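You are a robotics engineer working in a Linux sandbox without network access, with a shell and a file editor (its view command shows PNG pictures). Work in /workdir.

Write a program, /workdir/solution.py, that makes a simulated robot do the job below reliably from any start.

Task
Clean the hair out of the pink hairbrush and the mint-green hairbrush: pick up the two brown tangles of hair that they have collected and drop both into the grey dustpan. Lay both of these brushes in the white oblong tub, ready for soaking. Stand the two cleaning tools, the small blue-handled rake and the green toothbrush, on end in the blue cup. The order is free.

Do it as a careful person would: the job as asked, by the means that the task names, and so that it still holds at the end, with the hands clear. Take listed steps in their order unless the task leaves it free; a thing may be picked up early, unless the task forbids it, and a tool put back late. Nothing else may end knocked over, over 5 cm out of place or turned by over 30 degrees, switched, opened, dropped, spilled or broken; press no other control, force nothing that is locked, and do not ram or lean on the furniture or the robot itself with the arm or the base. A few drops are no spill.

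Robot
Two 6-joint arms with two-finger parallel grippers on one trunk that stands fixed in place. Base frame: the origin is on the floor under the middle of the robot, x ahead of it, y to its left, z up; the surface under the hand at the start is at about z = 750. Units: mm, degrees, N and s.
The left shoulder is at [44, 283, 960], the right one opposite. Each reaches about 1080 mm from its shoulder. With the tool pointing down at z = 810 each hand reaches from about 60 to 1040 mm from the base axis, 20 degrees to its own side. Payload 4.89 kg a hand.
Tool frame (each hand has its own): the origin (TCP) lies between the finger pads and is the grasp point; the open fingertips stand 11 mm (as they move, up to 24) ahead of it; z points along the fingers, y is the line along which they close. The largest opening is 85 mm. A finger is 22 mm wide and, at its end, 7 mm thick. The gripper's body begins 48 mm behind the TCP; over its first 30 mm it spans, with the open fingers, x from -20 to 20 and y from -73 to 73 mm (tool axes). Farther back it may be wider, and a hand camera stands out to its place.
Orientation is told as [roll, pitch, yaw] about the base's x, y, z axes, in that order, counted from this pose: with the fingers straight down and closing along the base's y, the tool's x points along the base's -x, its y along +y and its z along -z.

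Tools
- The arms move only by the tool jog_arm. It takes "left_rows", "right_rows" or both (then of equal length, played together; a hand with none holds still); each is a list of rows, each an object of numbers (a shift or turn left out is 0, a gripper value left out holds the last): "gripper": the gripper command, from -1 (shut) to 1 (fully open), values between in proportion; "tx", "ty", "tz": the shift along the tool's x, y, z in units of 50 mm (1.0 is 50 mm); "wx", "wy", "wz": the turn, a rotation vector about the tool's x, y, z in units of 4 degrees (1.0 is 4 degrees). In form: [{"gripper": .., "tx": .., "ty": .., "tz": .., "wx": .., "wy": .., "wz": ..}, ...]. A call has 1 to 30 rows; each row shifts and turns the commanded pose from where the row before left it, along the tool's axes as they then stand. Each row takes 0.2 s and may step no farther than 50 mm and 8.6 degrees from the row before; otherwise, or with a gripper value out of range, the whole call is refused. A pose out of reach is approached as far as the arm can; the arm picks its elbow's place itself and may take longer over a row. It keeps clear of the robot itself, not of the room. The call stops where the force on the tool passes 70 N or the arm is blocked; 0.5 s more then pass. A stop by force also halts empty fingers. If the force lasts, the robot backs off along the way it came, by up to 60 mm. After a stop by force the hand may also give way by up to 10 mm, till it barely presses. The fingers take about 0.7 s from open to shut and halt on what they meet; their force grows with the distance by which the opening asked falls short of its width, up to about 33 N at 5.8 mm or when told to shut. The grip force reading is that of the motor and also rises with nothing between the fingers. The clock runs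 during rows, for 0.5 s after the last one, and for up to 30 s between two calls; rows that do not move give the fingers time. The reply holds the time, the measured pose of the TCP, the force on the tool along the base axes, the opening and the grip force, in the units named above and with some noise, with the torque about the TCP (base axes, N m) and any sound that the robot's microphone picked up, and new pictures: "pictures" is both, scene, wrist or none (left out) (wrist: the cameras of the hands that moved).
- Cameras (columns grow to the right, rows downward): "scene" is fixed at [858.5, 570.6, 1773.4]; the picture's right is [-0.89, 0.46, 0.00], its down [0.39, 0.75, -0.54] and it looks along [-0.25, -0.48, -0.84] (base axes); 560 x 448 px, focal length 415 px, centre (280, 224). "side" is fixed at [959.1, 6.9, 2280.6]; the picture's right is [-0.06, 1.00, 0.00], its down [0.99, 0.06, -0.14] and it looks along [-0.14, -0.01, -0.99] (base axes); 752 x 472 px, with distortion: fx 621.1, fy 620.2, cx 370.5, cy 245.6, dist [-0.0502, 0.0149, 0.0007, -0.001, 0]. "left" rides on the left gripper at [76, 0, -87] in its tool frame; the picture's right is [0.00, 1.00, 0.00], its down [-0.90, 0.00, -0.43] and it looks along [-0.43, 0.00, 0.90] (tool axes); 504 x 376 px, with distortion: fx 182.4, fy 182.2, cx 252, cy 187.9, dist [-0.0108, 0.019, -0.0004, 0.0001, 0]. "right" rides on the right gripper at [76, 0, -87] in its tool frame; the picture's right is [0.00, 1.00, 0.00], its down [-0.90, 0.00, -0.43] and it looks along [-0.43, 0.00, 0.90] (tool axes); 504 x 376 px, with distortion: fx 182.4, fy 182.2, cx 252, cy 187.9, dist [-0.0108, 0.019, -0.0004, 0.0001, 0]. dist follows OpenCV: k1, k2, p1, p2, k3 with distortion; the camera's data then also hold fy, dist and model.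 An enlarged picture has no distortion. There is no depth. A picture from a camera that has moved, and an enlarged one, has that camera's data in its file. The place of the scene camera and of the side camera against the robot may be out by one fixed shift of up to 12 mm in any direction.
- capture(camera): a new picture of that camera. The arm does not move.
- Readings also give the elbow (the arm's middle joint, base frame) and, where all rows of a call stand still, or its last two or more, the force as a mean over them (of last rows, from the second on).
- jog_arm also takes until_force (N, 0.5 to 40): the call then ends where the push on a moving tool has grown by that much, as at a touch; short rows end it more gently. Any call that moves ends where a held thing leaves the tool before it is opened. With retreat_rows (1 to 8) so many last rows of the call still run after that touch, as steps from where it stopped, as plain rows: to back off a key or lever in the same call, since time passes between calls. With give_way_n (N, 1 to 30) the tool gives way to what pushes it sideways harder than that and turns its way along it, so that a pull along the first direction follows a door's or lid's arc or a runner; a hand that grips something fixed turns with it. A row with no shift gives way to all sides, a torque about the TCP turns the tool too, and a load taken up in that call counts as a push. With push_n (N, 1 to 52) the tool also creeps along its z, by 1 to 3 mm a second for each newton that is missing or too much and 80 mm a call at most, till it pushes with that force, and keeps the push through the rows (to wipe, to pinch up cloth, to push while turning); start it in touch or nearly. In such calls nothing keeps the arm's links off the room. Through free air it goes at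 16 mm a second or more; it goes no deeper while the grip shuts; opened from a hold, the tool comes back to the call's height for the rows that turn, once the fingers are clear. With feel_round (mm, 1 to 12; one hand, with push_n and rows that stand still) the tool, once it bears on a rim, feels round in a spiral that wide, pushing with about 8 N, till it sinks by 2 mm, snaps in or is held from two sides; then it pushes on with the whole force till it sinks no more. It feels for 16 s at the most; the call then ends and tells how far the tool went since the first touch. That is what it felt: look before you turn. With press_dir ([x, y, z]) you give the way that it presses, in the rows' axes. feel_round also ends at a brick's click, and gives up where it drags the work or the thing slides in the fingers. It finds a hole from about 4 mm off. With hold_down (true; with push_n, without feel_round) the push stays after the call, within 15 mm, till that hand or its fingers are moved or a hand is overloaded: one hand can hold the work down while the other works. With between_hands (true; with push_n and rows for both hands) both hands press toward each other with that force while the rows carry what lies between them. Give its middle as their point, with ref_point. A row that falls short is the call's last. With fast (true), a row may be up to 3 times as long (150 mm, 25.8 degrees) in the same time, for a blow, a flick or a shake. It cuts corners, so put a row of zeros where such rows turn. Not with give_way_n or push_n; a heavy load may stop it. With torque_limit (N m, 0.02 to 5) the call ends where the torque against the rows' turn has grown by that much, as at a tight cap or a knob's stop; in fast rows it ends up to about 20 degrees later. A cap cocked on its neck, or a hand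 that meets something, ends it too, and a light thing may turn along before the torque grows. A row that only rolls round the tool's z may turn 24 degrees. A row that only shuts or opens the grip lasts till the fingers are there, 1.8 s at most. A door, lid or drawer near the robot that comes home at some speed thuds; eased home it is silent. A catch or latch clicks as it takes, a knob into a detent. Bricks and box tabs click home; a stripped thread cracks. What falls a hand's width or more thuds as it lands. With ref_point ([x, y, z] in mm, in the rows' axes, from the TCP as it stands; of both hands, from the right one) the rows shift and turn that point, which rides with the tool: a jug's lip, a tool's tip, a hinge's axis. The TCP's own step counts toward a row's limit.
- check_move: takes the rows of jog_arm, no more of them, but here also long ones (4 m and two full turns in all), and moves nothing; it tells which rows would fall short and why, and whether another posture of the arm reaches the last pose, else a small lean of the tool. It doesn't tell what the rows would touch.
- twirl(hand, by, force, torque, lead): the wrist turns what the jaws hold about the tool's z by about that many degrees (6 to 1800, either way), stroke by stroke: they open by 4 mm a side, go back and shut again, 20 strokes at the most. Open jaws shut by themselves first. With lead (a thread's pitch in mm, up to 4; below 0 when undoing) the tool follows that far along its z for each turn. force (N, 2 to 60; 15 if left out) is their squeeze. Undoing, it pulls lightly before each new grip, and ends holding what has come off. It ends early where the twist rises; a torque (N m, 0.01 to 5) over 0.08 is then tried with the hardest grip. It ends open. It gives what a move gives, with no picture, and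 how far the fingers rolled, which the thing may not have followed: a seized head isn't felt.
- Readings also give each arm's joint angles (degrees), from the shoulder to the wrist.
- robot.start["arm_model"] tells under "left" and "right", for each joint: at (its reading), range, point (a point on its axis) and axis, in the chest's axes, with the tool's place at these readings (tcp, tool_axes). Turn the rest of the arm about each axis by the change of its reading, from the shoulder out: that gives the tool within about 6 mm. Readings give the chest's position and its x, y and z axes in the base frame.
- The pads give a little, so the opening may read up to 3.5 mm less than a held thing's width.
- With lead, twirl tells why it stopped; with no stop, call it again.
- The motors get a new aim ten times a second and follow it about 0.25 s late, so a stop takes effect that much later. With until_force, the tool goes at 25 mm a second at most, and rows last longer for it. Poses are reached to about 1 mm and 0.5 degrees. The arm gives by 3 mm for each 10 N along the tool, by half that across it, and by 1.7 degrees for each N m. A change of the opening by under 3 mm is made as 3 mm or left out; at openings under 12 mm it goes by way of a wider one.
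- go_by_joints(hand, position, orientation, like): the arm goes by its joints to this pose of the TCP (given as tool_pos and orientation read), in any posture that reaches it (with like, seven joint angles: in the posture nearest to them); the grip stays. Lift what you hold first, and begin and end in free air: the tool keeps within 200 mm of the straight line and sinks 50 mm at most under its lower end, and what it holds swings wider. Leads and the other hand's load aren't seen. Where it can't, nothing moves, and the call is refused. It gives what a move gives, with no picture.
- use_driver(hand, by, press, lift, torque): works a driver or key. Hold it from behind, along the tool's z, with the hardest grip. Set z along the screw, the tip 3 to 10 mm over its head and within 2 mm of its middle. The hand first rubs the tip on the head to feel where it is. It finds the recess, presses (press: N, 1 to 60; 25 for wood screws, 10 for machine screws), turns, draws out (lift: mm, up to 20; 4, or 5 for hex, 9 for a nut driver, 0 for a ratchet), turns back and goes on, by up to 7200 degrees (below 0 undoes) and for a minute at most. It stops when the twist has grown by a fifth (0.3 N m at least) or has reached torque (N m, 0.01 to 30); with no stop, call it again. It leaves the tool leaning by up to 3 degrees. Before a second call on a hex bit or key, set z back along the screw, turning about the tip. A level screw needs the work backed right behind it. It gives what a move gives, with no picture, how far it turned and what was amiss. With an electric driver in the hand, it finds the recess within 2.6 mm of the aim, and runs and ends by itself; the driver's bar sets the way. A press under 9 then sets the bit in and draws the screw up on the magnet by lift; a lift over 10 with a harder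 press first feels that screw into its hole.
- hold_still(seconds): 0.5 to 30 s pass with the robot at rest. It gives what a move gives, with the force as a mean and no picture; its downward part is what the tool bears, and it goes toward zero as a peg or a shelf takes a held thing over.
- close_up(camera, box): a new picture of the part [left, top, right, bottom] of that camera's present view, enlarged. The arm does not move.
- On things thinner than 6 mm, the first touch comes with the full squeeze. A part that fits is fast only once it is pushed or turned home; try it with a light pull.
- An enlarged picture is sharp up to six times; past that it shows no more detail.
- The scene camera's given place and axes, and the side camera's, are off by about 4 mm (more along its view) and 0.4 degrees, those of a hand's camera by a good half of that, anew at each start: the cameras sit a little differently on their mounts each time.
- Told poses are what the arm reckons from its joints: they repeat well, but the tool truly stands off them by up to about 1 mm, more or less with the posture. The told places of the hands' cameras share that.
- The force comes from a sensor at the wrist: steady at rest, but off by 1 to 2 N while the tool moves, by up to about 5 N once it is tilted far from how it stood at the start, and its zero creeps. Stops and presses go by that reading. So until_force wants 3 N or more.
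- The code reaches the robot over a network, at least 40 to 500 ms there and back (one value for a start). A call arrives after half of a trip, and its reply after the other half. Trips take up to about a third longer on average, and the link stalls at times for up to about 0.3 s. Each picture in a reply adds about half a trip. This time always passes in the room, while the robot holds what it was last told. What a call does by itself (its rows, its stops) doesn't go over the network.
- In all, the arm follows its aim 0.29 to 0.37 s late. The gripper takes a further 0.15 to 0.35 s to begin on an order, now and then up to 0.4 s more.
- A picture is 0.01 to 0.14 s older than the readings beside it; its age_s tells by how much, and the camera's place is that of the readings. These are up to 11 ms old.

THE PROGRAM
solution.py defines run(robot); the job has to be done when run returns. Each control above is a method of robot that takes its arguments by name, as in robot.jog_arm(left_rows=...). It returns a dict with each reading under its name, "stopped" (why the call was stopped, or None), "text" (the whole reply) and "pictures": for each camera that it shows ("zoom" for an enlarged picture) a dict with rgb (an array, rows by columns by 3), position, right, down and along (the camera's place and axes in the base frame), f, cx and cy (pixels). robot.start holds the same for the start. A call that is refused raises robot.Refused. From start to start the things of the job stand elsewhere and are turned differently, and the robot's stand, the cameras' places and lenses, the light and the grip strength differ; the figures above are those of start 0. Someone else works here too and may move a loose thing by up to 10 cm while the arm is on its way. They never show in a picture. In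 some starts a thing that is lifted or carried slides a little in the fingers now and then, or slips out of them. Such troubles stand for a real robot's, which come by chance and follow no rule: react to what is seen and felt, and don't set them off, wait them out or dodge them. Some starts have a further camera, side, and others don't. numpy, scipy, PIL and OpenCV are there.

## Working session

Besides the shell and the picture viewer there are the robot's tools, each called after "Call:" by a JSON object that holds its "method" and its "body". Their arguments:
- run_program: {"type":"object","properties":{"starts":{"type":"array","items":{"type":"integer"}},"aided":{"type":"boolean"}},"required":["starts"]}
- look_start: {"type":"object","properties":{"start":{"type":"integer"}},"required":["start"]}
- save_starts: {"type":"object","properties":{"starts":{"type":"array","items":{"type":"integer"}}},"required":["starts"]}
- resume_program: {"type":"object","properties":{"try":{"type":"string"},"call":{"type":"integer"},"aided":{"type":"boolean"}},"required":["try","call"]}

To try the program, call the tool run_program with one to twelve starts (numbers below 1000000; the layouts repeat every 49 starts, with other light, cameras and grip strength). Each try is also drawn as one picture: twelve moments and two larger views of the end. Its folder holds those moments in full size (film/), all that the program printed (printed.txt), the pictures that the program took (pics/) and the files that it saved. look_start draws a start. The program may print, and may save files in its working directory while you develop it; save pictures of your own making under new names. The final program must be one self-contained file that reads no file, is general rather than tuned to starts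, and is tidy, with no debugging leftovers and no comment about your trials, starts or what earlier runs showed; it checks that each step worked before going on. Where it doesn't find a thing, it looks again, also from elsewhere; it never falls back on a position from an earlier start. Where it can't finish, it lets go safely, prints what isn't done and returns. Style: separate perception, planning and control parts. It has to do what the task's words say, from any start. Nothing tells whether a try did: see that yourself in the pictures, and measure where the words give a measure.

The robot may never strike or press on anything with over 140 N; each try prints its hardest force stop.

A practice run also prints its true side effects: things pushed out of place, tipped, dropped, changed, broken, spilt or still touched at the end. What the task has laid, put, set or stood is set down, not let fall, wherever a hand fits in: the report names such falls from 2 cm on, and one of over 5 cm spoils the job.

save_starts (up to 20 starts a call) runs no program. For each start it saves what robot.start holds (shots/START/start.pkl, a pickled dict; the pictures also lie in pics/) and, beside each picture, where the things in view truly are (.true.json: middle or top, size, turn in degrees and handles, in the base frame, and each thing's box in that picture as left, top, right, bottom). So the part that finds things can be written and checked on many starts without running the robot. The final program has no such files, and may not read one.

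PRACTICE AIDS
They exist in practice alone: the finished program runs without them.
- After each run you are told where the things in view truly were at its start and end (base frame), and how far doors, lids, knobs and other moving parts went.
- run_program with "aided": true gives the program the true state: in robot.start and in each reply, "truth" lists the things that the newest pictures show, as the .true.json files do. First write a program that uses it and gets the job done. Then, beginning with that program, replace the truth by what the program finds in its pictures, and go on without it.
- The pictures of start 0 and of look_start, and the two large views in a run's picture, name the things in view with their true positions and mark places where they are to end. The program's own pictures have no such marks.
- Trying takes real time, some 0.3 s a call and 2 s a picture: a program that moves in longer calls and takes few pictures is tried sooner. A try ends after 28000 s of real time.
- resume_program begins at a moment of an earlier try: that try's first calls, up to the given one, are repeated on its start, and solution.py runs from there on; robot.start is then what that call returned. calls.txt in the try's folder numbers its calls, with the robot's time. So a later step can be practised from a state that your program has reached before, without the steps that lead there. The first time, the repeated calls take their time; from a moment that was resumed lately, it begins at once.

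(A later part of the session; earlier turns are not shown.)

```bash
cd /workdir && cat src/c_planning.py
```

```text
# =============================================================================
# Planning
# =============================================================================

Posture = namedtuple("Posture", "tool elbow wrist knuckle sideways strain")


class Arm:
    """Closed-form kinematics, elbow up. A state is the TCP's x, y, z and the wrist's pitch, roll and spin."""

    def __init__(self, model, chest):
        points, sideways = np.array(model["point"]), np.array(model["axis"][1])
        self.base = points[0] + chest
        self.upper = np.linalg.norm(np.cross(points[3] - points[1], sideways))
        self.fore = np.linalg.norm(np.cross(points[4] - points[3], sideways))
        self.link, self.hand = np.abs(np.array(model["axis"][5:]) @ (model["tcp"] - points[5]))
        self.offset = (points[5] - points[0]) @ sideways
        self.ranges = np.array(model["range"]) + (4, -4)

    def bearing(self, points, offset=0.0):
        x, y = np.moveaxis(points[..., :2] - self.base[:2], -1, 0)
        return np.degrees(np.arctan2(y, x) - np.arcsin(np.clip(offset / np.hypot(x, y), -1, 1)))

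    def state_of(self, tools):
        heading = self.bearing(tools[..., :3, 3] - self.hand * tools[..., :3, 2], self.offset)
        wrist = turn("z", -heading) @ tools @ DOWN
        angles = [np.arctan2(wrist[..., 0, 2], wrist[..., 2, 2]), np.arcsin(-wrist[..., 1, 2].clip(-1, 1)),
                  np.arctan2(wrist[..., 1, 0], wrist[..., 1, 1])]
        return np.concatenate([tools[..., :3, 3], np.degrees(np.stack(angles, axis=-1))], axis=-1)

    def posture(self, states, least_bend=12.0):
        """The tool's pose and the arm's joints for each state; the strain is infinite out of reach."""
        point, (pitch, roll, spin) = states[..., :3], np.moveaxis(states[..., 3:], -1, 0)
        heading = turn("z", self.bearing(point, self.offset + self.hand * np.sin(np.radians(roll))))
        link = heading @ turn("y", pitch)
        tool = moved(link @ turn("x", roll) @ turn("z", spin) @ DOWN, point)
        knuckle = point - self.hand * tool[..., :3, 2]
        ahead, sideways = heading[..., :3, 0], heading[..., :3, 1] * self.offset
        wrist = knuckle - self.link * link[..., :3, 0] - sideways
        out, rise = np.sum((wrist - self.base) * ahead, axis=-1), wrist[..., 2] - self.base[2]
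        cosine = (out ** 2 + rise ** 2 - self.upper ** 2 - self.fore ** 2) / (2 * self.upper * self.fore)
        bend = np.arccos(cosine.clip(-1, 1))
        lean = np.arctan2(out, rise) - np.arctan2(self.fore * np.sin(bend), self.upper + self.fore * np.cos(bend))
        elbow = self.base + self.upper * (np.sin(lean)[..., None] * ahead + np.cos(lean)[..., None] * UP)
        lean, bend = np.degrees(lean), np.degrees(bend)
        allowed = (bend > least_bend) & (bend < 150) & (np.abs(roll) < 72) & (out > 120)
        for joint, angle in ((1, lean), (4, lean + bend - pitch), (6, spin)):
            allowed &= (angle > self.ranges[joint, 0]) & (angle < self.ranges[joint, 1])
        strain = 12 * ramp(bend, 40, 12) + np.abs(spin) / 25 + np.abs(roll) / 15
        return Posture(tool, elbow, wrist, knuckle, sideways, np.where(allowed, strain, np.inf))

    def strain(self, tools):
        """The strain of each tool pose; infinite where the arm can't take it."""
        posture = self.posture(self.state_of(tools))
        return np.where(twist(posture.tool, tools) < 1, posture.strain, np.inf)

    def link_spheres(self, posture):
        """Centres and radii of spheres that fill the arm from the shoulder to the last joint."""
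        _, elbow, wrist, knuckle, sideways, _ = posture
        links = ((self.base + sideways, elbow + sideways, 8, 58), (elbow, wrist, 10, 44),
                 (wrist - 0.1 * sideways, wrist + sideways, 5, 42), (wrist + sideways, knuckle, 4, 48))
        centres = np.concatenate([np.linspace(a, b, count, axis=-2) for a, b, count, _ in links], axis=-2)
        return centres, np.concatenate([np.full(count, radius) for _, _, count, radius in links])

    def boxes(self, tool):
        """Boxes that hold the arm and its hand at this tool pose."""
        centres, radii = self.link_spheres(self.posture(self.state_of(tool)))
        links = [(shift(centre), np.full(3, radius)) for centre, radius in zip(centres[::2], radii[::2])]
        return links + boxes_at(tool @ shift(0, 0, -270), HAND_BOXES)


# The gripper's base, the wrist, the camera and the connector, as spheres in the tool frame.
HAND_BODY = np.array([(0, 0, z, 42) for z in range(-112, -270, -30)] + [(50, 0, -100, 12), (-52, 0, -140, 30)]
                     + [(x, y, z, 14) for x in (74, 92) for y in (-9, 9) for z in (-92, -110)], float)
# The same parts, the jaws and the fingers, as boxes from 270 mm behind the TCP on.
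HAND_BOXES = [(-42, 42, -42, 42, 200), (-82, 106, -28, 28, 192), (-20, 20, -70, 70, 245), (-11, 11, -35, 35, 294)]

FOOTPRINTS = {TUB: [(-135, 135, -76, 76, TUB_HEIGHT)], DUSTPAN: [(-43, 172, -123, 123, 55)]}
# The wall, and the left end of the counter, where other things are kept.
ROOM_BOXES = [(COUNTER_BACK, COUNTER_BACK + 400, -2000, 2000, 2000),
              (-60, COUNTER_BACK, COUNTER_LEFT + 20, 2000, 40), (0, COUNTER_BACK, COUNTER_LEFT + 170, 2000, 220)]
ROBOT_BOXES = [(-150, 170, -560, 560, 60), (-80, 60, -50, 50, 1200)]
PARKED = {"left": moved(DOWN, (400, 640, 1170)), "right": moved(DOWN, (400, -640, 1170))}
PARKED_BOXES = {"left": [(-50, 480, 480, 850, 750), (-50, 245, 230, 480, 750)],
                "right": [(-50, 480, -850, -480, 750), (-50, 245, -480, -230, 750)]}
SURVEY_POSES = {hand: [moved(turn("y", pitch) @ DOWN, (x, y, 1223)) for x, pitch in ((470, 1), (760, -14))]
                for hand, y in (("left", 300), ("right", -230))}
TANGLE_OPENING = 54.0
GRASP_SLACK = 22.0
FLOORS = {TUB: TUB_FLOOR, DUSTPAN: PAN_FLOOR}
CUP_RETREAT = shift(0, 0, -100)
CUP_BERTH = "the room that a tool in the cup may lean into"


def boxes_at(pose, boxes):
    """Boxes as pairs of the frame at their middle and their half sizes."""
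    return [(pose @ shift((x0 + x1) / 2, (y0 + y1) / 2, top / 2), np.array([x1 - x0, y1 - y0, top]) / 2)
            for x0, x1, y0, y1, top in boxes]


def skin(name):
    """Points spread over a rod's underside and top."""
    return np.vstack([lattice(np.linspace(x0, x1, int((x1 - x0) / 10) + 2), (y0, 0, y1), (2, top))
                      for x0, x1, y0, y1, top in BOXES[name]])


def distance_to(boxes, centres, radii=0.0, enough=40.0):
    """For each row of spheres, its least distance to the boxes, up to `enough`."""
    radii = np.broadcast_to(radii, centres.shape[:-1])
    least = np.full(radii.shape, enough)
    for pose, half in boxes:
        extent = np.abs(pose[:3, :3]) @ half + enough
        near = np.abs(centres[..., 0] - pose[0, 3]) - radii < extent[0]
        near &= np.abs(centres[..., 1] - pose[1, 3]) - radii < extent[1]
        if near.any():
            beyond = np.abs((centres[near] - pose[:3, 3]) @ pose[:3, :3]) - half
            distance = np.linalg.norm(np.maximum(beyond, 0), axis=1) + np.minimum(beyond.max(axis=1), 0)
            least[near] = np.minimum(least[near], distance - radii[near])
    return least.min(axis=-1)


def tips_at(orientations, points, opening):
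    """Tool poses whose shut fingers reach down to the points, and no corner of the open ones lower."""
    lean_x, lean_y = orientations[..., 2, 0], orientations[..., 2, 1]
    corner = -np.sign(lean_x) * 11 * ramp(np.abs(lean_x), 0.1, 0.7)
    tools = moved(orientations, points - fingertip(10) * orientations[..., :3, 2]
                  - corner[..., None] * orientations[..., :3, 0] * (1, 1, 0))
    return moved(tools, (11 * np.abs(lean_x) + (opening / 2 + 7) * np.abs(lean_y))[..., None] * UP)


def approach(tools, rise, back):
    """For each tool pose the way to it: a pose to look from, one close above it, and itself."""
    jaw = tools[..., :3, 1]
    above = moved(tools, rise * unit(UP - jaw * jaw[..., 2:]))
    return np.stack([moved(above, back * unit(UP - 2 * tools[..., :3, 2])), above, tools], axis=-3)


def rod_grasps(name, for_cup):
    """For each grip of a rod: the opening, tool poses in its frame with the fingertips down beside it, and costs."""
    rod = ROD[name]
    if for_cup:
        pitch, roll, spin = lattice((-28, -35, -45), [0], [180]).T
    else:
        pitch, roll, spin = lattice(range(-60, 61, 10), (0, -5, 5, -10, 10) if name in BRUSHES else [0], (0, 180)).T
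    orientations = turn("x", roll) @ turn("y", pitch) @ turn("z", spin) @ DOWN
    handle_unseen = (spin == 180) == (name in BRUSHES)
    costs = 0.5 * np.abs(pitch) + 3 * np.abs(roll) + 8 * handle_unseen
    for rank, (x, width) in enumerate([rod.standing_grip] if for_cup else rod.grips):
        tips = np.array([x, 0, 0.3 if name in BRUSHES else -0.7])
        yield width + GRASP_SLACK, tips_at(orientations, tips, width + GRASP_SLACK), costs + 15 * rank


Way = namedtuple("Way", "hand look above touch end opening cost")
Goal = namedtuple("Goal", "vessel poses costs rise back")
Load = namedtuple("Load", "name pose way")


class Planner:
    """Chooses hands, grasps, releases and paths that are in reach and keep clear of the scene."""

    def __init__(self, start, scene):
        self.arms = {hand: Arm(start["arm_model"][hand], start["chest position"]) for hand in HANDS}
        self.scene = scene
        self.failed_poses = {hand: [] for hand in HANDS}

    # ---- collisions

    def obstacles(self, hand, without=(), beside=()):
        """The boxes that a hand has to keep out of; `beside` are poses of the other hand, which else is parked."""
        scene, other = self.scene, other_hand(hand)
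        boxes = boxes_at(flat(0, 0), ROBOT_BOXES + PARKED_BOXES[other])
        for tool in beside:
            boxes += self.arms[other].boxes(tool)
        if scene.counter is not None:
            boxes += boxes_at(scene.counter, ROOM_BOXES)
        for name, pose in scene.poses.items():
            if name not in without:
                boxes += boxes_at(pose, BOXES[name])
        if CUP in scene.poses:
            for angle in range(45, 360, 45):
                boxes += boxes_at(scene.poses[CUP] @ turn("z", angle), BOXES[CUP])
            for name, pose in scene.standing.items():
                length = 2 * ROD[name].half_length
                if CUP_BERTH not in without:
                    boxes += boxes_at(scene.poses[CUP], [(*(0.45 * length * np.array([-1, 1, -1, 1])), length)])
                elif pose is not None:
                    boxes += boxes_at(pose, [(-length / 2, length / 2 - CUP_HEIGHT, -15, 15, 12)])
        if TANGLE not in without:
            for (x, y, z), _ in scene.tangles:
                boxes += boxes_at(flat(x, y), [(-16, 16, -16, 16, 1.5 * (z - TABLE))])
        return boxes

    def clearance(self, hand, posture, opening, boxes, load=None):
        """The room to spare round the arm, the hand and its load (points in the tool frame)."""
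        fingers = gripper_spheres(opening)
        centres, radii = self.arms[hand].link_spheres(posture)
        centres = np.concatenate([centres, carry(posture.tool, HAND_BODY[:, :3])], axis=-2)
        radii = np.concatenate([radii + 10, HAND_BODY[:, 3] + 8])
        room = np.minimum(distance_to(boxes, centres, radii), np.min(centres[..., 2] - radii, axis=-1) - TABLE - 12)
        room = np.minimum(room, distance_to(boxes, carry(posture.tool, fingers[:, :3]), fingers[:, 3] + 3))
        return room if load is None else np.minimum(room, distance_to(boxes, carry(posture.tool, load)))

    def _strain(self, hand, ways):
        arm = self.arms[hand]
        unbroken = np.ptp(arm.state_of(ways)[..., 5], axis=-1) < 90
        tried = sum(np.any((gap(ways, pose) < 25) & (twist(ways, pose) < 15), axis=-1)
                    for pose in self.failed_poses[hand])
        return np.where(unbroken, arm.strain(ways).max(axis=-1) + 25 * tried, np.inf)

    def _crowding(self, hand, ways, opening, boxes, load=None):
        arm = self.arms[hand]
        states = arm.state_of(ways)
        states = np.concatenate(list(np.linspace(states[:, :-1], states[:, 1:], 3, endpoint=False)) + [states[:, -1:]], 1)
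        room = self.clearance(hand, arm.posture(states), opening, boxes, load).min(axis=-1)
        return np.where(room > 0, 12 * ramp(room, 8, 0), np.inf)

    def _best(self, hands, ways, costs, opening, without, load=None, beside=()):
        """The cheapest of the ways that one of the hands can go, or None."""
        best = None
        for hand in hands:
            totals = costs + self._strain(hand, ways)
            order = np.argsort(totals)[:np.isfinite(totals).sum()]
            boxes = self.obstacles(hand, without, beside)
            for first in range(0, len(order), 24):
                batch = order[first:first + 24]
                if best and totals[batch[0]] >= best.cost - 4:
                    break
                checked = totals[batch] + self._crowding(hand, ways[batch], opening, boxes, load)
                if checked.min() < (best.cost if best else np.inf):
                    best = Way(hand, *ways[batch[np.argmin(checked)], [0, 1, 2, -1]], opening, checked.min())
        return best

    # ---- free moves

    def path(self, hand, start, end, opening, load, other_tool):
        """Tool poses from one free pose to another: the lowest roomy path, else the least tight one; or None."""
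        arm, boxes = self.arms[hand], self.obstacles(hand, beside=[other_tool])
        ends = arm.state_of(np.array([start, end]))
        ends[:, 5] = ends[:, 5].clip(*(arm.ranges[6] * 0.999))
        spare = self.clearance(hand, arm.posture(ends), opening, boxes, load) - 2
        detours = lattice(range(0, 361, 30), (0, 40, 120, 240))
        best, best_slack = None, -np.inf
        for lift, swerve in sorted(detours.tolist(), key=lambda detour: detour[0] + 1.5 * detour[1]):
            states = self._detour(arm.base, ends, lift, swerve)
            posture = arm.posture(states, least_bend=5.0)
            if not np.all(np.isfinite(posture.strain) | (gap(posture.tool, start) < 60)):
                continue
            room = self.clearance(hand, posture, opening, boxes, load)
            wanted = np.minimum(spare[0] + 0.1 * gap(posture.tool, start), spare[1] + 0.1 * gap(posture.tool, end))
            slack = np.min(room - np.minimum(wanted, 22))
            if slack > best_slack + 1 and np.all(room > np.minimum(wanted, 0)):
                best, best_slack = posture.tool, slack
            if best_slack > 0:
                break
        return best

    @staticmethod
    def _detour(shoulder, ends, lift, swerve):
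        """States between two ends: raised, and drawn in where they are far out, else bowed out round the shoulder."""
        is_far = np.linalg.norm(ends[:, :3] - shoulder, axis=1, keepdims=True) > 650
        first, last = vias = ends.copy()
        vias[:, :2] += swerve * is_far * unit(shoulder[:2] - ends[:, :2])
        vias[:, 2] = np.maximum(vias[:, 2], ends[:, 2].min() + lift)
< truncated lines 265-280 >
...best([hand], approach(tools @ shift(*offset, 0), 0, 0), 0.5 * tilt + 0.1 * extra, OPEN, ())
                            for offset in ((-70, 0), (-20, 80), (-20, -80))])
        ways = min(options, key=lambda option: sum(way.cost if way else 100 for way in option))
        return [way for way in ways if way]

    # ---- tangles

    def pinch(self, tangle, retry=0, hands=HANDS, last=None, beside=()):
        """The way to pinch a tangle right above what it rests on; each retry aims a little differently."""
        if tangle.support in BRUSHES:
            tools, costs = self._pinches_on_brush(tangle, retry)
            without = (TANGLE, tangle.support)
        else:
            tools, costs = self._pinches_on_level(tangle, retry)
            without = (TANGLE,)
        hands = [hand for hand in hands if self.drop(hand)]
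        costs = costs + unlike(tools, last)
        return self._best(hands, approach(tools, 40, 55), costs, TANGLE_OPENING, without, beside=beside)

    def _pinches_on_brush(self, tangle, retry):
        """The hair's middle between the pads and the fingertips off the bristles, best shutting across the brush."""
        spin, pitch, roll = lattice(range(0, 360, 15), range(-20, 21, 5), (0, -6, 6, -12, 12)).T
        heading = turn("z", yaw_of(self.scene.poses[tangle.support]) + spin)
        orientations = heading @ turn("y", pitch) @ turn("x", roll) @ DOWN
        depth = (0.7, 0.35, 1.0)[retry % 3] * (tangle.point[2] - TABLE - BRISTLE_HEIGHT + 3)
        depth = depth - 0.12 * np.abs(pitch) - 0.1 * np.abs(roll)
        points = tangle.point + depth[:, None] * orientations[:, :3, 2] + (2.0, -2.0)[retry % 2] * heading[:, :3, 0]
        costs = (0.7 * np.abs(pitch) + 1.5 * np.abs(roll) + 5 * (1 - np.cos(np.radians(spin)))
                 + 12 * np.abs(np.sin(np.radians(spin))))
        return moved(orientations, points - fingertip(10) * orientations[:, :3, 2]), costs

    @staticmethod
    def _pinches_on_level(tangle, retry):
        spin, pitch, aside = lattice(range(0, 360, 15), range(-30, 31, 10), (0, -6, 6)).T
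        point = np.r_[tangle.point[:2], TABLE + FLOORS.get(tangle.support, 0) + 0.5]
        points = point + aside[:, None] * turn("z", spin)[:, :3, 0]
        variety = 20 * (retry > 0) * np.sin(np.radians(spin - 60 * retry)) ** 2
        return (tips_at(turn("z", spin) @ turn("y", pitch) @ DOWN, points, TANGLE_OPENING),
                0.7 * np.abs(pitch) + 3 * np.abs(aside) + variety)

    def hold(self, brush, last=None):
        """The way to hold a brush down by its handle so that the other hand can pinch its tangle, or None."""
        tangle, options = self.scene.hair_on(brush), []
        for hand in hands_for(last):
            pinch = self.pinch(tangle, hands=[other_hand(hand)])
            if pinch is None:
                continue
            tools, costs = self._presses(brush, hand, lattice((-80, -60, -40, -15), [13]))
            apart = np.linalg.norm((spot(tools, 0, 0, -150) - tangle.point)[:, :2], axis=1)
            costs = costs + pinch.cost + 40 * ramp(apart, 220, 140) + unlike(tools, last)
            way = self._best([hand], approach(tools, 20, 85), costs, 0, (brush,), beside=[pinch.look, pinch.touch])
            if way and self.pinch(tangle, hands=[pinch.hand], beside=[way.look, way.touch]):
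                options.append(way)
        return cheapest(options)

    def sidestep(self, way):
        """A single pose beside a way's first, with room under the hand for a brush's head."""
        asides = np.array([50, -50, 30, -30])
        tools = way.look @ flat(0, asides, 0 * asides, 0)
        head = lattice(range(-30, 31, 15), range(-30, 31, 15), (30, 55))
        return self._best([way.hand], approach(tools, 0, 0), 50 - np.abs(asides), 0, (TANGLE,), head)

    def drop(self, hand, last=None):
        """The way to let a tangle go just above a free part of the dustpan's floor."""
        points = carry(self.scene.poses[DUSTPAN], lattice([45], (-45, 0, 45), [PAN_FLOOR + 20]))
        taken = sum(100 * ramp(np.linalg.norm(points - tangle.point, axis=1), 90, 20) for tangle in self.scene.tangles)
        which, spin, pitch = lattice(range(3), range(0, 360, 15), (0, -15, 15)).T
        which = which.astype(int)
        tools = tips_at(turn("z", spin) @ turn("y", pitch) @ DOWN, points[which], TANGLE_OPENING)
        costs = (taken + np.array([0, 20, 0]))[which] + 0.5 * np.abs(pitch) + unlike(tools, last)
        return self._best([hand], approach(tools, 70, 70), costs, TANGLE_OPENING, (TANGLE,))

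    # ---- brushes and tools

    def goal(self, name):
        return self._tub_goal(name) if name in BRUSHES else self._cup_goal(name)

    def _tub_goal(self, name):
        """Poses along a free side of the tub, rolled so that the hand leans off the wall; else on what is in it."""
        tub, axis = self.scene.poses[TUB], ROD[name].height
        side, offset, roll, yaw = lattice((-1, 1), (33, 37, 27), (10, 15, 20, 26), (0, 180)).T
        poses = (tub @ flat(0, side * offset, 0 * side, TUB_FLOOR + axis + 2 + 0.4 * roll)
                 @ turn("x", side * roll) @ turn("z", yaw) @ shift(0, 0, -axis))
        room = distance_to(self.obstacles(HANDS[0], (name, TUB, TANGLE)), carry(poses, skin(name)))
        if room.max() < 8:
            poses = moved(poses, 24 * UP)
        return Goal(TUB, poses, 0.3 * roll + 0.8 * np.abs(offset - 33), 95, 50)

    def _cup_goal(self, name):
        """Poses in the cup that lean away from the hand, lest the tool fall into it, and along a tool already there."""
        heading, lean, lift = lattice(range(0, 360, 10), (14, 9, 4), (4, 9)).T
        toward_hand = turn("z", heading)[:, :3, 0]
        feet, costs = 7 * toward_hand, 2 * (14 - lean) + lift
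        for other in self.scene.standing.values():
            if other is not None:
                free_side = unit(other[:3, 0] * (1, 1, 0))
                feet, costs = 16 * free_side + 8 * UP, costs + 30 * (1 - toward_hand @ free_side)
        poses = turn("z", heading) @ turn("y", 90 - lean) @ shift(-ROD[name].half_length, 0, -ROD[name].height)
        poses = moved(poses, spot(self.scene.poses[CUP], 0, 0, CUP_FLOOR) + feet + lift[:, None] * UP)
        return Goal(CUP, poses, costs, 125 if self.scene.standing else 115, 80)

    @staticmethod
    def table_goal(pose):
        return Goal(None, moved(pose, 2 * UP)[None], np.zeros(1), 40, 55)

    def release(self, load, goal, last=None):
        """The way to bring a held rod to one of the goal's poses."""
        name, held, grasp = load
        tools = goal.poses @ inverse(held)
        ways = approach(tools, goal.rise, goal.back)
        costs = goal.costs + unlike(tools, last)
        without = (name, TANGLE, CUP_BERTH) if goal.vessel == CUP else (name, TANGLE)
        if goal.vessel == CUP:
            costs = costs + self.arms[grasp.hand].strain(tools @ CUP_RETREAT)
        if goal.vessel:
            ways, costs = self._looking_past_load(ways, costs, goal.vessel)
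        costs = costs + 20 * ~self.scene.on_counter(ways[:, 0, :3, 3], 50)
        opening = grasp.opening - GRASP_SLACK + (11 if name in BRUSHES else 26)
        return self._best([grasp.hand], ways, costs, opening, without, carry(held, skin(name)))

    @staticmethod
    def _looking_past_load(ways, costs, vessel):
        """The ways, each with several first poses from which the vessel is seen beside the load."""
        above = ways[:, 1]
        if vessel == CUP:
            looks = [(above @ shift(0, aside, -40) @ turn("y", 12), 0) for aside in (50, -50)]
        else:
            uphill = above[:, :3, 1] * np.sign(above[:, 2:3, 1])
            looks = [(moved(ways[:, 0], aside * uphill), cost) for aside, cost in ((100, 0), (50, 15), (0, 30))]
        return (np.concatenate([np.concatenate([look[:, None], ways[:, 1:]], axis=1) for look, _ in looks]),
                np.concatenate([costs + cost for _, cost in looks]))

    def _grasps(self, name, pose, hand, for_cup, last=None):
        """All the ways to grasp a rod at this pose with this hand, cheapest first."""
        boxes, found = self.obstacles(hand, (name, TANGLE, CUP_BERTH)), []
        for opening, grasps, costs in rod_grasps(name, for_cup):
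            ways = approach(pose @ grasps, 25, 80)
            costs = costs + self._strain(hand, ways) + unlike(ways[:, 2], last)
            usable = np.isfinite(costs)
            if usable.any():
                costs[usable] += self._crowding(hand, ways[usable], opening, boxes)
            found += [Way(hand, *way, way[-1], opening, cost) for way, cost in zip(ways, costs) if np.isfinite(cost)]
        return sorted(found, key=lambda way: way.cost)

    def _transfer(self, name, pose, grasps, goal):
        """The first of the grasps from which the rod can be brought to the goal, or None."""
        for grasp in grasps[:8]:
            release = self.release(Load(name, inverse(grasp.touch) @ pose, grasp), goal)
            if release:
                return grasp._replace(cost=grasp.cost + release.cost)
        return None

    def grasp(self, name, goal, last=None, pose=None):
        """The way to grasp a rod so that the same hand can bring it to the goal, or None."""
        pose = self.scene.poses[name] if pose is None else pose
        return cheapest(self._transfer(name, pose, self._grasps(name, pose, hand, goal.vessel == CUP, last), goal)
                        for hand in hands_for(last))

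    def free_places(self, name):
        """Level poses for a rod on the open counter, with a cost for the nearness of other things."""
        poses = flat(*lattice(range(300, 951, 40), range(-280, 321, 40), range(0, 360, 30)).T)
        points = carry(poses, lattice(np.linspace(-1, 1, 9) * ROD[name].half_length, [0], [10]))
        boxes = [box for other, pose in self.scene.poses.items() if other != name
                 for box in boxes_at(pose, BOXES[other] + FOOTPRINTS.get(other, []))]
        boxes += [box for (x, y, _), _ in self.scene.tangles for box in boxes_at(flat(x, y), [(-20, 20, -20, 20, 20)])]
        room = distance_to(boxes, points, enough=110.0)
        seam = np.abs((spot(poses, -25, 0, 0) - self.scene.counter[:3, 3]) @ self.scene.counter[:3, 0])
        usable = self.scene.on_counter(points, 60).all(axis=1) & (room > 45) & (seam > 50)
        return poses[usable], 20 * ramp(room[usable], 110, 45)

    def relay(self, name, goal):
        """A place to lay a rod that can't go to its goal in one grasp, and from which it can; or None."""
        pose = self.scene.poses[name]
        grasps = {hand: self._grasps(name, pose, hand, False) for hand in HANDS}
        places, costs = self.free_places(name)
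        costs = costs + gap(places, pose) / 60 + twist(places, pose) / 30
        first, last = np.full((2, len(places)), np.inf)
        _, regrasps, regrasp_costs = next(rod_grasps(name, goal.vessel == CUP))
        for hand in HANDS:
            for grasp in grasps[hand][:2]:
                ways = approach(places @ inverse(pose) @ grasp.touch, 40, 55)
                first = np.minimum(first, grasp.cost + self._strain(hand, ways))
            for regrasp in regrasps[np.argsort(regrasp_costs)[:3]]:
                onward = self._strain(hand, approach(goal.poses @ regrasp, goal.rise, goal.back)).min()
                last = np.minimum(last, onward + self._strain(hand, approach(places @ regrasp, 25, 80)))
        costs = costs + first + last
        for index in np.argsort(costs)[:min(120, np.isfinite(costs).sum())]:
            stop = self.table_goal(places[index])
            if (any(self._transfer(name, pose, grasps[hand][:2], stop) for hand in HANDS)
                    and self.grasp(name, goal, pose=places[index])):
                return stop
        return None

    def drag(self, name, last=None):
        """The way to press shut fingertips on a rod and to draw it nearer and into the open, or None."""
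        options = []
        for hand in hands_for(last):
            tools, costs = self._presses(name, hand, ROD[name].tops)
            for pull, pull_cost in self._pulls(name, hand)[:8]:
                ways = np.concatenate([approach(tools, 20, 85), moved(tools, pull)[:, None]], axis=1)
                options.append(self._best([hand], ways, costs + pull_cost + unlike(tools, last), 0, (name, CUP_BERTH)))
                if options[-1]:
                    break
        return cheapest(options)

    def _presses(self, name, hand, tops):
        """Tool poses, with costs, whose shut fingertips rest on one of these points of a rod."""
        pose = self.scene.poses[name]
        which, swerve, tilt, spin = lattice(range(len(tops)), (0, -35, 35, -70, 70), range(0, 56, 5),
                                            (0, -90, 90, -160, 160)).T
        heading = turn("z", self.arms[hand].bearing(pose[:3, 3]) + swerve)
        orientations = heading @ turn("y", -tilt) @ turn("z", spin) @ DOWN
        lowest = -np.clip(orientations[:, 2, :2] / 0.25, -1, 1) * (11, 7)
        tips = np.einsum("nij,nj->ni", orientations[:, :3, :3], np.c_[lowest, np.full(len(lowest), fingertip(0))])
        costs = 3 * which + 0.4 * tilt + 15 * ramp(tilt, 30, 55)
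        return moved(orientations, carry(pose, np.insert(tops, 1, 0, axis=1))[which.astype(int)] - tips), costs

    def _pulls(self, name, hand):
        """Level pulls along which a rod meets nothing, cheapest first."""
        pose, boxes = self.scene.poses[name], self.obstacles(hand, (name, TANGLE, CUP_BERTH))
        heading, length = lattice(range(0, 360, 15), (130, 100, 70, 45)).T
        pulls = turn("z", heading)[:, :3, 0] * length[:, None]
        stages = [carry(pose, skin(name)) + share * pulls[:, None] for share in (0.25, 0.5, 0.75, 1)]
        room = np.array([distance_to(boxes, stage, enough=70.0) for stage in stages])
        usable = (room.min(axis=0) > 3) & self.scene.on_counter(stages[-1], 15).all(axis=1)
        remoteness = np.maximum(np.linalg.norm(pose[:2, 3] + pulls[:, :2], axis=1) - 650, 0)
        costs = 15 * ramp(room[-1], 70, 5) + 10 * ramp(room.min(axis=0), 20, 3) + 0.2 * remoteness + 0.02 * length
        return [(pulls[i], costs[i]) for i in np.argsort(costs) if usable[i]]


def spread_out(points):
    """Places on the table under these points, leaving out unknown ones and those close to an earlier one."""
    places = []
    for point in points:
        if point is not None and all(np.linalg.norm(point[:2] - place[:2]) > 80 for place in places):
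            places.append(np.r_[point[:2], TABLE])
    return places


def other_hand(hand):
    return HANDS[hand == "left"]


def cheapest(ways):
    return min((way for way in ways if way), key=lambda way: way.cost, default=None)


def hands_for(last):
    """A second plan keeps to the hand of the first."""
    return [last.hand] if last else HANDS


def unlike(tools, last):
    """A cost that makes a second plan keep to the tool's orientation of the first."""
    return np.minimum(twist(tools, last.touch), 40) if last else 0.0
```

```bash
cd /workdir && cat src/d_control.py
```

```text
# =============================================================================
# Control
# =============================================================================

class Setback(Exception):
    """A step didn't work; the scene has to be looked at again."""


class NoWay(Setback):
    """A step can't be begun as things stand."""


class Hands:
    """The robot's calls, in terms of poses."""

    def __init__(self, robot):
        self.robot = robot
        self.reading = robot.start
        self.camera_errors = {hand: camera_error(robot.start["pictures"][hand], self.tool(hand)) for hand in HANDS}

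    def tool(self, hand):
        pose = shift(self.reading[hand + "_tool_pos"])
        pose[:3, :3] = Rotation.from_euler("xyz", self.reading[hand + "_orientation"], degrees=True).as_matrix()
        return pose @ DOWN

    def opening(self, hand):
        return self.reading[hand + "_gripper_width"]

    def _jog(self, hand, rows, **options):
        for first in range(0, len(rows), 30):
            self.reading = self.robot.jog_arm(**{hand + "_rows": rows[first:first + 30]}, **options)
            if self.reading["stopped"]:
                break
        return self.reading["stopped"]

    def follow(self, hand, poses, step=46.0, opening=None, **options):
        """Move through the poses in even rows of at most `step` mm; return why it stopped, if it did."""
        poses = np.concatenate([self.tool(hand)[None], poses])
        effort = np.maximum(gap(poses[1:], poses[:-1]) / step, twist(poses[1:], poses[:-1]) / 8.0)
        effort = np.r_[0, np.cumsum(effort + 1e-6)]
        marks = np.linspace(0, effort[-1], int(np.ceil(effort[-1])) + 1)
        points = np.column_stack([np.interp(marks, effort, column) for column in poses[:, :3, 3].T])
        turns = Slerp(effort, Rotation.from_matrix(poses[:, :3, :3]))(marks)
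        shifts = turns[:-1].inv().apply(np.diff(points, axis=0)) / 50
        spins = (turns[:-1].inv() * turns[1:]).as_rotvec(degrees=True) / 4
        rows = [dict(zip(("tx", "ty", "tz", "wx", "wy", "wz"), row)) for row in np.hstack([shifts, spins]).tolist()]
        if opening is not None:
            rows[0]["gripper"] = self._command(opening)
        return self._jog(hand, rows, **options)

    def press_along(self, hand, pull):
        """Press lightly straight down while moving by `pull`, and keep on pressing."""
        tool = self.tool(hand)
        press = {"push_n": 6, "press_dir": (-tool[2, :3]).tolist(), "hold_down": True}
        self._jog(hand, [{"tz": 0}] * 3, **press)
        if np.any(pull):
            self.follow(hand, [moved(self.tool(hand), pull)], step=8, **press)

    def set_opening(self, hand, opening):
        self._jog(hand, [{"gripper": self._command(opening)}])
        return self.opening(hand)

    @staticmethod
    def _command(opening):
        return float(np.clip(opening / 42.5 - 1, -1, 1))

    def look(self, hand, box=None):
        """The view of a hand's camera: all of it, or a part enlarged."""
        if box is None:
            picture = self.robot.capture(camera=hand)["pictures"][hand]
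        else:
            picture = self.robot.close_up(camera=hand, box=[int(side) for side in box])["pictures"]["zoom"]
        tool = self.tool(hand)
        position = picture["position"] - tool[:3, :3] @ self.camera_errors[hand]
        return View({**picture, "position": position}, tool, self.opening(hand))

    def look_past_fingers(self, hand):
        rows, columns = self.robot.start["pictures"][hand]["rgb"].shape[:2]
        return self.look(hand, (0.22 * columns, 0, 0.78 * columns, 0.56 * rows))

    def look_closely(self, hand, view, point, radius):
        """An enlargement of the part of the hand's present view round a point."""
        size = np.array(view.rays.shape[1::-1])
        half = np.clip(radius * view.focal[0] / ((point - view.position) @ view.axes[2]) / size[1], 0.085, 0.4) * size
        middle = np.clip(view.project(point), half, size - half)
        return self.look(hand, (*(middle - half), *(middle + half)))


class Job:
    """The steps of the job, each with its checks."""

    ROUNDS = 16
    TRIES = 7

    def __init__(self, robot):
        self.hands = Hands(robot)
        self.scene = Scene()
        self.planner = Planner(robot.start, self.scene)
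        self.troubles = (Setback, robot.Refused)
        self.failures = Counter()
        self.put_off = Counter()
        self.in_doubt = set()
        self.last_seen = {}
        self.load = None
        self.way_in = None
        self.holding = None

    def run(self):
        """Work through what a survey shows to be undone, until one shows nothing; return what is left."""
        self.attempt("survey", self.survey)
        for _ in range(self.ROUNDS):
            if self.next_step() is None:
                break
            for _ in (TANGLE,) + RODS:
                name = self.next_step()
                step = self.clear_hair if name == TANGLE else functools.partial(self.put_away, name)
                if name is None or not self.attempt(name, step):
                    break
                self.put_off.clear()
            self.attempt("survey", self.survey)
        for hand in HANDS:
            self.attempt("parking", functools.partial(self.park, hand))
        return self.undone()

    def next_step(self):
        """The first thing undone that can be worked on; a brush waits till it is clean."""
        steps = [name for name in self.undone() if self.failures[name] < self.TRIES and not self.scene.hair_on(name)]
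        return min(steps, key=lambda name: self.put_off[name], default=None)

    def undone(self):
        scene = self.scene
        hair = [TANGLE] if scene.loose_tangles() or len(scene.tangles) < TANGLES else []
        return hair + [name for name in RODS if not scene.is_home(name) or name in self.in_doubt]

    def attempt(self, name, step):
        """Try a step; tell whether it worked."""
        try:
            step()
        except self.troubles as trouble:
            print(f"{name}: {trouble}")
            self.failures[name] += 1
            self.put_off[name] += isinstance(trouble, NoWay) and name in self.in_doubt
            self.in_doubt.add(name)
            self.let_go_safely()
            return False
        self.in_doubt.discard(name)
        return True

    def failure_at(self, hand, pose, reason):
        """A setback that lies with the pose that was chosen, so that another is preferred next time."""
        self.planner.failed_poses[hand].append(pose)
        return Setback(reason)

    def let_go_safely(self):
        """After a setback: back out, and put what is still held back where it was, or else straight down."""
        for remedy in (self.withdraw, self.put_back, self.lower_and_open, self.stop_holding):
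            try:
                remedy()
            except self.troubles as trouble:
                print(f"letting go: {trouble}")
        self.load = self.way_in = self.holding = None

    def put_back(self):
        if self.load:
            way = self.load.way
            self.travel(way.hand, way.look)
            self.hover(way)
            self.feel(way.hand, way.touch)
            self.let_go(way)
            self.withdraw()

    def lower_and_open(self):
        if self.load:
            tool = self.hands.tool(self.load.way.hand)
            self.way_in = way = self.load.way._replace(look=tool, above=tool)
            self.feel(way.hand, moved(tool, (TABLE - tool[2, 3]) * UP))
            self.let_go(way)
            self.withdraw()

    # ---- moving

    def move(self, hand, poses, **options):
        """Move through the poses; a stop that wasn't asked for, or the loss of the load, is a setback."""
        stopped = self.hands.follow(hand, poses, **options)
        self.check_grip(stopped)
        if stopped and "until_force" not in options:
            raise Setback(stopped)

    def check_grip(self, stopped=None):
        if self.load:
            name, hand = self.load.name, self.load.way.hand
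            self.last_seen[name] = self.hands.tool(hand)[:3, 3]
            if "left the tool" in (stopped or "") if name == TANGLE else self.hands.opening(hand) < 2.5:
                self.load = None
                raise Setback("it is not in the fingers")

    def travel(self, hand, pose, opening=None):
        """Go through free air, with whatever the hand holds."""
        load = carry(self.load.pose, skin(self.load.name)) if self.holds_rod(hand) else None
        width = max(self.hands.opening(hand), opening or 0)
        tool = self.hands.tool(hand)
        path = self.planner.path(hand, tool, pose, width, load, self.hands.tool(other_hand(hand)))
        if path is None:
            if tool[2, 3] < TABLE + 350:
                self.feel(hand, moved(tool, 50 * UP))
            raise self.failure_at(hand, pose, "no free path")
        self.move(hand, path, opening=opening)

    def park(self, hand):
        if gap(self.hands.tool(hand), PARKED[hand]) > 20:
            self.travel(hand, PARKED[hand], OPEN)

    def hover(self, way):
        self.way_in = way
        self.move(way.hand, [way.look, way.above], step=20, opening=None if self.load else way.opening)

    def feel(self, hand, pose, slack=np.inf):
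        """Move slowly to a pose, stopping at a touch; it is a setback to stay short by more than the slack."""
        self.move(hand, [pose], step=4.8, until_force=4.0)
        if gap(self.hands.tool(hand), pose) > slack:
            raise self.failure_at(hand, pose, "the hand was stopped short")

    def press_on(self, name, plan):
        """Press the shut fingertips on a rod and go to the way's end; return the way, or None if there is none."""
        way = self.home_in(functools.partial(plan, name), lambda _, view: self.refind(name, view),
                           lambda view: self.scene.is_unmoved(view, name))
        if way:
            self.feel(way.hand, moved(way.touch, -UP), 12)
            pull = way.end[:3, 3] - way.touch[:3, 3]
            self.way_in = way._replace(above=moved(way.above, pull), look=moved(way.look, pull))
            self.hands.press_along(way.hand, pull)
        return way

    def let_go(self, way):
        self.load = None
        self.hands.set_opening(way.hand, way.opening)

    def withdraw(self):
        """Go back out along the way by which a hand has come down."""
        way = self.way_in
        if way:
            below = self.hands.tool(way.hand)[2, 3] < way.above[2, 3]
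            self.move(way.hand, [way.above, way.look] if below else [way.look], step=15)
            self.way_in = None

    def home_in(self, plan, update, mark):
        """Look and plan until the plan holds still, and come to hover; return the way, or None if there is none.

        `plan(last way)` makes a way, `update(hand, view)` renews the beliefs that it rests on, and
        `mark(view)` tells whether they still hold when the hand has come close.
        """
        way, before = plan(None), None
        for _ in range(6):
            if way is None:
                return None
            hand = way.hand
            update(hand, self.look_from(way))
            tool, way = self.hands.tool(hand), plan(way)
            if way and gap(way.look, tool) < 25 and twist(way.look, tool) < 25:
                self.hover(way)
                load = self.load
                if mark(self.look(hand)) and load is self.load or before and gap(before.touch, way.touch) < 4:
                    return way
                before = way
                self.withdraw()
        raise self.failure_at(hand, self.hands.tool(hand), "the plan keeps changing")

    # ---- looking

    def look(self, hand):
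        """The view of a hand's camera, less the rod that the hand holds; a slide of that rod is noted."""
        view = self.hands.look(hand)
        if not self.holds_rod(hand):
            return view
        tool = self.hands.tool(hand)
        pose = slid_pose(view, self.load.name, tool, self.load.pose)
        if pose is not None:
            self.load = self.load._replace(pose=pose)
        return view.without(self.load.name, tool @ self.load.pose)

    def look_from(self, way):
        if not self.holding:
            self.park(other_hand(way.hand))
        self.travel(way.hand, way.look, None if self.load else OPEN)
        return self.look(way.hand)

    def look_round(self, point, distance, radius):
        """Enlarged views of a place from several sides."""
        return [self.hands.look_closely(way.hand, self.look_from(way), point, radius)
                for way in self.planner.viewpoints(point, distance)]

    def survey(self):
        """Find everything from high up, then look from close by for what is missing or in doubt."""
        views = []
        aside = (0, 60, -60)[sum(self.failures.values()) % 3]
        for hand in sorted(HANDS, key=lambda each: self.hands.tool(each)[2, 3]):
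            for pose in sorted(SURVEY_POSES[hand], key=lambda each: gap(each, self.hands.tool(hand))):
                self.travel(hand, moved(pose, (0, aside, 0)), OPEN)
                views.append(self.hands.look_past_fingers(hand))
        scene = self.scene
        self.last_seen.update({name: pose[:3, 3] for name, pose in scene.poses.items()})
        scene.survey(views)
        for name in VESSELS + RODS:
            if name in self.in_doubt or name not in scene.poses and name not in scene.standing:
                self.search(name, views)
        if TANGLE in self.in_doubt or len(scene.tangles) < TANGLES:
            self.search_tangles()

    def search(self, name, overview):
        """Look for a thing where the overview best suggests it, where it last was, and in the cup."""
        hint = self.scene.poses.pop(name, None)
        if hint is None:
            hint = best_of(locate([view], name) for view in overview).pose
        for place in spread_out([hint[:3, 3], self.last_seen.get(name)]):
            views = self.look_round(place, 260, 230)
            if views and self.scene.find_anyhow(views, name, place):
                return
        if name in TOOLS and CUP in self.scene.poses:
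            self.look_into_cup()

    def search_tangles(self):
        scene = self.scene
        seen = spread_out([tangle.point for tangle in scene.loose_tangles()])
        likely = [spot(scene.poses[name], 50, 0, 0) for name in BRUSHES + (DUSTPAN, TUB) if name in scene.poses]
        for index, place in enumerate(spread_out(seen + [self.last_seen.get(TANGLE)] + likely)):
            if index < len(seen) or len(scene.tangles) < TANGLES:
                scene.find_tangles(self.look_round(place, 200, 170), near=place)

    def look_into_cup(self):
        views = self.look_round(spot(self.scene.poses[CUP], 0, 0, CUP_HEIGHT), 210, 130)
        if not views:
            raise Setback("no way to look into the cup")
        self.refind(CUP, *views)
        self.scene.find_standing(views)

    def refind(self, name, *views):
        if not self.scene.find(views, name, near=self.scene.poses[name]):
            raise Setback(f"the {name} is no longer where it was")

    def need(self, *names):
        for name in names:
            if name not in self.scene.poses:
                raise NoWay(f"the {name} was not found")

    # ---- hair

    def clear_hair(self):
        self.need(DUSTPAN)
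        for _ in range(10):
            loose = self.scene.loose_tangles()
            if loose and not any(self.work_on(tangle) for tangle in loose):
                raise NoWay("there is no way to pinch it")
        if TANGLE in self.undone():
            raise NoWay("not both are seen in the dustpan")

    def work_on(self, tangle):
        """Bring a tangle to the dustpan, or its brush within reach of both hands; tell whether there was a way."""
        brush = tangle.support
        if brush in BRUSHES:
            self.holding, self.way_in = self.press_on(brush, self.planner.hold), None
            tangle = self.scene.hair_on(brush) or tangle
            awkward = np.linalg.norm(tangle.point[:2]) > 820 or not self.planner.pinch(tangle)
            if not self.holding and awkward and self.draw_nearer(brush):
                return True
        taken = self.pinch(tangle)
        self.stop_holding()
        if taken:
            self.drop_in_dustpan()
        return taken

    def stop_holding(self):
        way, self.holding = self.holding, None
        if way:
            self.move(way.hand, [way.above, way.look], step=15)

    def pinch(self, tangle):
        """Take a tangle in the fingers; tell whether there was a way to it."""
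        holding = self.holding
        hands, beside = ([other_hand(holding.hand)], [holding.look, holding.touch]) if holding else (HANDS, [])

        def plan(last):
            return self.planner.pinch(tangle, self.failures[TANGLE], [last.hand] if last else hands, last, beside)

        def update(_, view):
            nonlocal tangle
            if tangle.support in BRUSHES and not holding:
                self.refind(tangle.support, view)
                tangle = self.scene.hair_on(tangle.support) or tangle
            expected, tangle = tangle, self.scene.follow_tangle(view, tangle)
            if tangle is None or expected.support in BRUSHES and np.linalg.norm(tangle.point - expected.point) > 15:
                raise Setback("it is no longer where it was")

        way = self.home_in(plan, update, lambda view: hair_at(view, tangle.point, 8))
        if way is None:
            return False
        self.feel(way.hand, way.touch, 8)
        if self.hands.set_opening(way.hand, 0) > 6:
            self.let_go(way)
            raise Setback("the fingers met more than hair")
        self.load = Load(TANGLE, None, way)
        self.scene.tangles = [each for each in self.scene.tangles if each is not tangle]
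        self.withdraw()
        view = self.look(way.hand)
        in_fingers = self.hands.opening(way.hand) > 0.3 or hair_at(view, spot(way.look, 0, 0, fingertip(0)), 12)
        if hair_at(view, tangle.point, 20) and not in_fingers:
            self.load = None
            raise Setback("it stayed behind")
        if tangle.support in BRUSHES and not holding and not self.still_lies(tangle.support, way, view):
            raise Setback("the brush came up with the hair")
        return True

    def still_lies(self, brush, way, view):
        """Whether a brush has stayed on the table: it is where it was, or it doesn't follow a step aside."""
        if self.scene.is_unmoved(view, brush):
            return True
        aside = self.planner.sidestep(way)
        if aside is None or not self.scene.find([view], brush, self.scene.poses[brush]):
            return False
        self.move(way.hand, [aside.look], step=15)
        return self.scene.is_unmoved(self.look(way.hand), brush)

    def drop_in_dustpan(self):
        hand = self.load.way.hand
        way = self.home_in(functools.partial(self.planner.drop, hand), lambda _, view: self.refind(DUSTPAN, view),
                           lambda view: self.scene.is_unmoved(view, DUSTPAN))
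        if way is None:
            raise Setback("no way to the dustpan")
        self.feel(hand, way.touch)
        self.let_go(way)
        self.withdraw()
        before = len(self.scene.tangles)
        self.scene.find_tangles([self.look(hand)], near=way.touch[:3, 3], radius=60)
        if len(self.scene.tangles) <= before:
            raise Setback("it is not seen in the dustpan")

    # ---- brushes and tools

    def holds_rod(self, hand):
        return self.load is not None and self.load.way.hand == hand and self.load.name != TANGLE

    def put_away(self, name):
        self.need(TUB if name in BRUSHES else CUP)
        for _ in range(7):
            goal = self.planner.goal(name)
            # A brush that came into the tub by a mishap is laid there anew, if the hand can get at it.
            if self.scene.is_home(name) and not (name in self.in_doubt and name in BRUSHES
                                                 and self.planner.grasp(name, goal)):
                return
            self.need(name)
            if not self.planner.grasp(name, goal):
                goal = self.planner.relay(name, goal)
            if goal is None:
                if not self.draw_nearer(name):
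                    raise NoWay("there is no way to take it")
            elif self.pick_up(name, goal):
                self.put_down(goal)
                self.in_doubt.discard(name)
        raise Setback("it doesn't get to its place")

    def draw_nearer(self, name):
        """Slide a rod toward the robot under the shut fingertips; tell whether there was a way to."""
        way = self.press_on(name, self.planner.drag)
        if way is None:
            return False
        before = self.scene.poses[name]
        self.scene.place(name, moved(before, way.end[:3, 3] - way.touch[:3, 3]))
        self.withdraw()
        self.hands.set_opening(way.hand, OPEN)
        self.refind(name, self.look(way.hand))
        if gap(self.scene.poses[name], before) < 15:
            raise self.failure_at(way.hand, way.touch, f"the {name} didn't come along")
        return True

    def pick_up(self, name, goal):
        """Take a rod so that it can be brought to the goal; tell whether there was a way to it."""
        def update(hand, view):
            self.refind(name, view)
            if name == RAKE:
                self.refind(name, self.hands.look_closely(hand, view, spot(self.scene.poses[name], -21, 0, 6), 95))

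        way = self.home_in(functools.partial(self.planner.grasp, name, goal), update,
                           lambda view: self.scene.is_unmoved(view, name))
        if way is None:
            return False
        self.feel(way.hand, way.touch, 6)
        self.hands.set_opening(way.hand, 0)
        self.load = Load(name, inverse(self.hands.tool(way.hand)) @ self.scene.poses.pop(name), way)
        self.withdraw()
        return True

    def put_down(self, goal):
        name, vessel = self.load.name, goal.vessel

        def update(_, view):
            nonlocal goal
            if vessel:
                self.refind(vessel, view)
                goal = self.planner.goal(name)

        way = self.home_in(lambda last: self.planner.release(self.load, goal, last), update,
                           lambda view: not vessel or self.scene.is_unmoved(view, vessel))
        if way is None:
            raise Setback("no way to put it down")
        self.feel(way.hand, way.touch, 14)
        if vessel == CUP:
            self.leave_in_cup(name, way)
            return
        laid = self.hands.tool(way.hand) @ self.load.pose
        self.let_go(way)
        self.scene.poses[name] = flat(*laid[:2, 3], yaw_of(laid))
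        self.withdraw()
        self.hands.set_opening(way.hand, OPEN)
        self.refind(name, self.look(way.hand))

    def leave_in_cup(self, name, way):
        """Let a tool go in the cup, back out from beside it, and see that it stands there."""
        if not self.scene.is_seen(self.look(way.hand), CUP, self.scene.poses[CUP], 0.5):
            raise Setback("the cup has moved")
        self.let_go(way._replace(opening=OPEN))
        self.scene.standing[name] = None
        back = self.hands.tool(way.hand) @ CUP_RETREAT
        self.way_in = way._replace(above=back, look=back)
        self.withdraw()
        self.look_into_cup()
        if name not in self.scene.standing:
            raise Setback("it is not seen in the cup")


def run(robot):
    undone = Job(robot).run()
    print("Not done: " + ", ".join(undone) if undone else "The job is done.")
```

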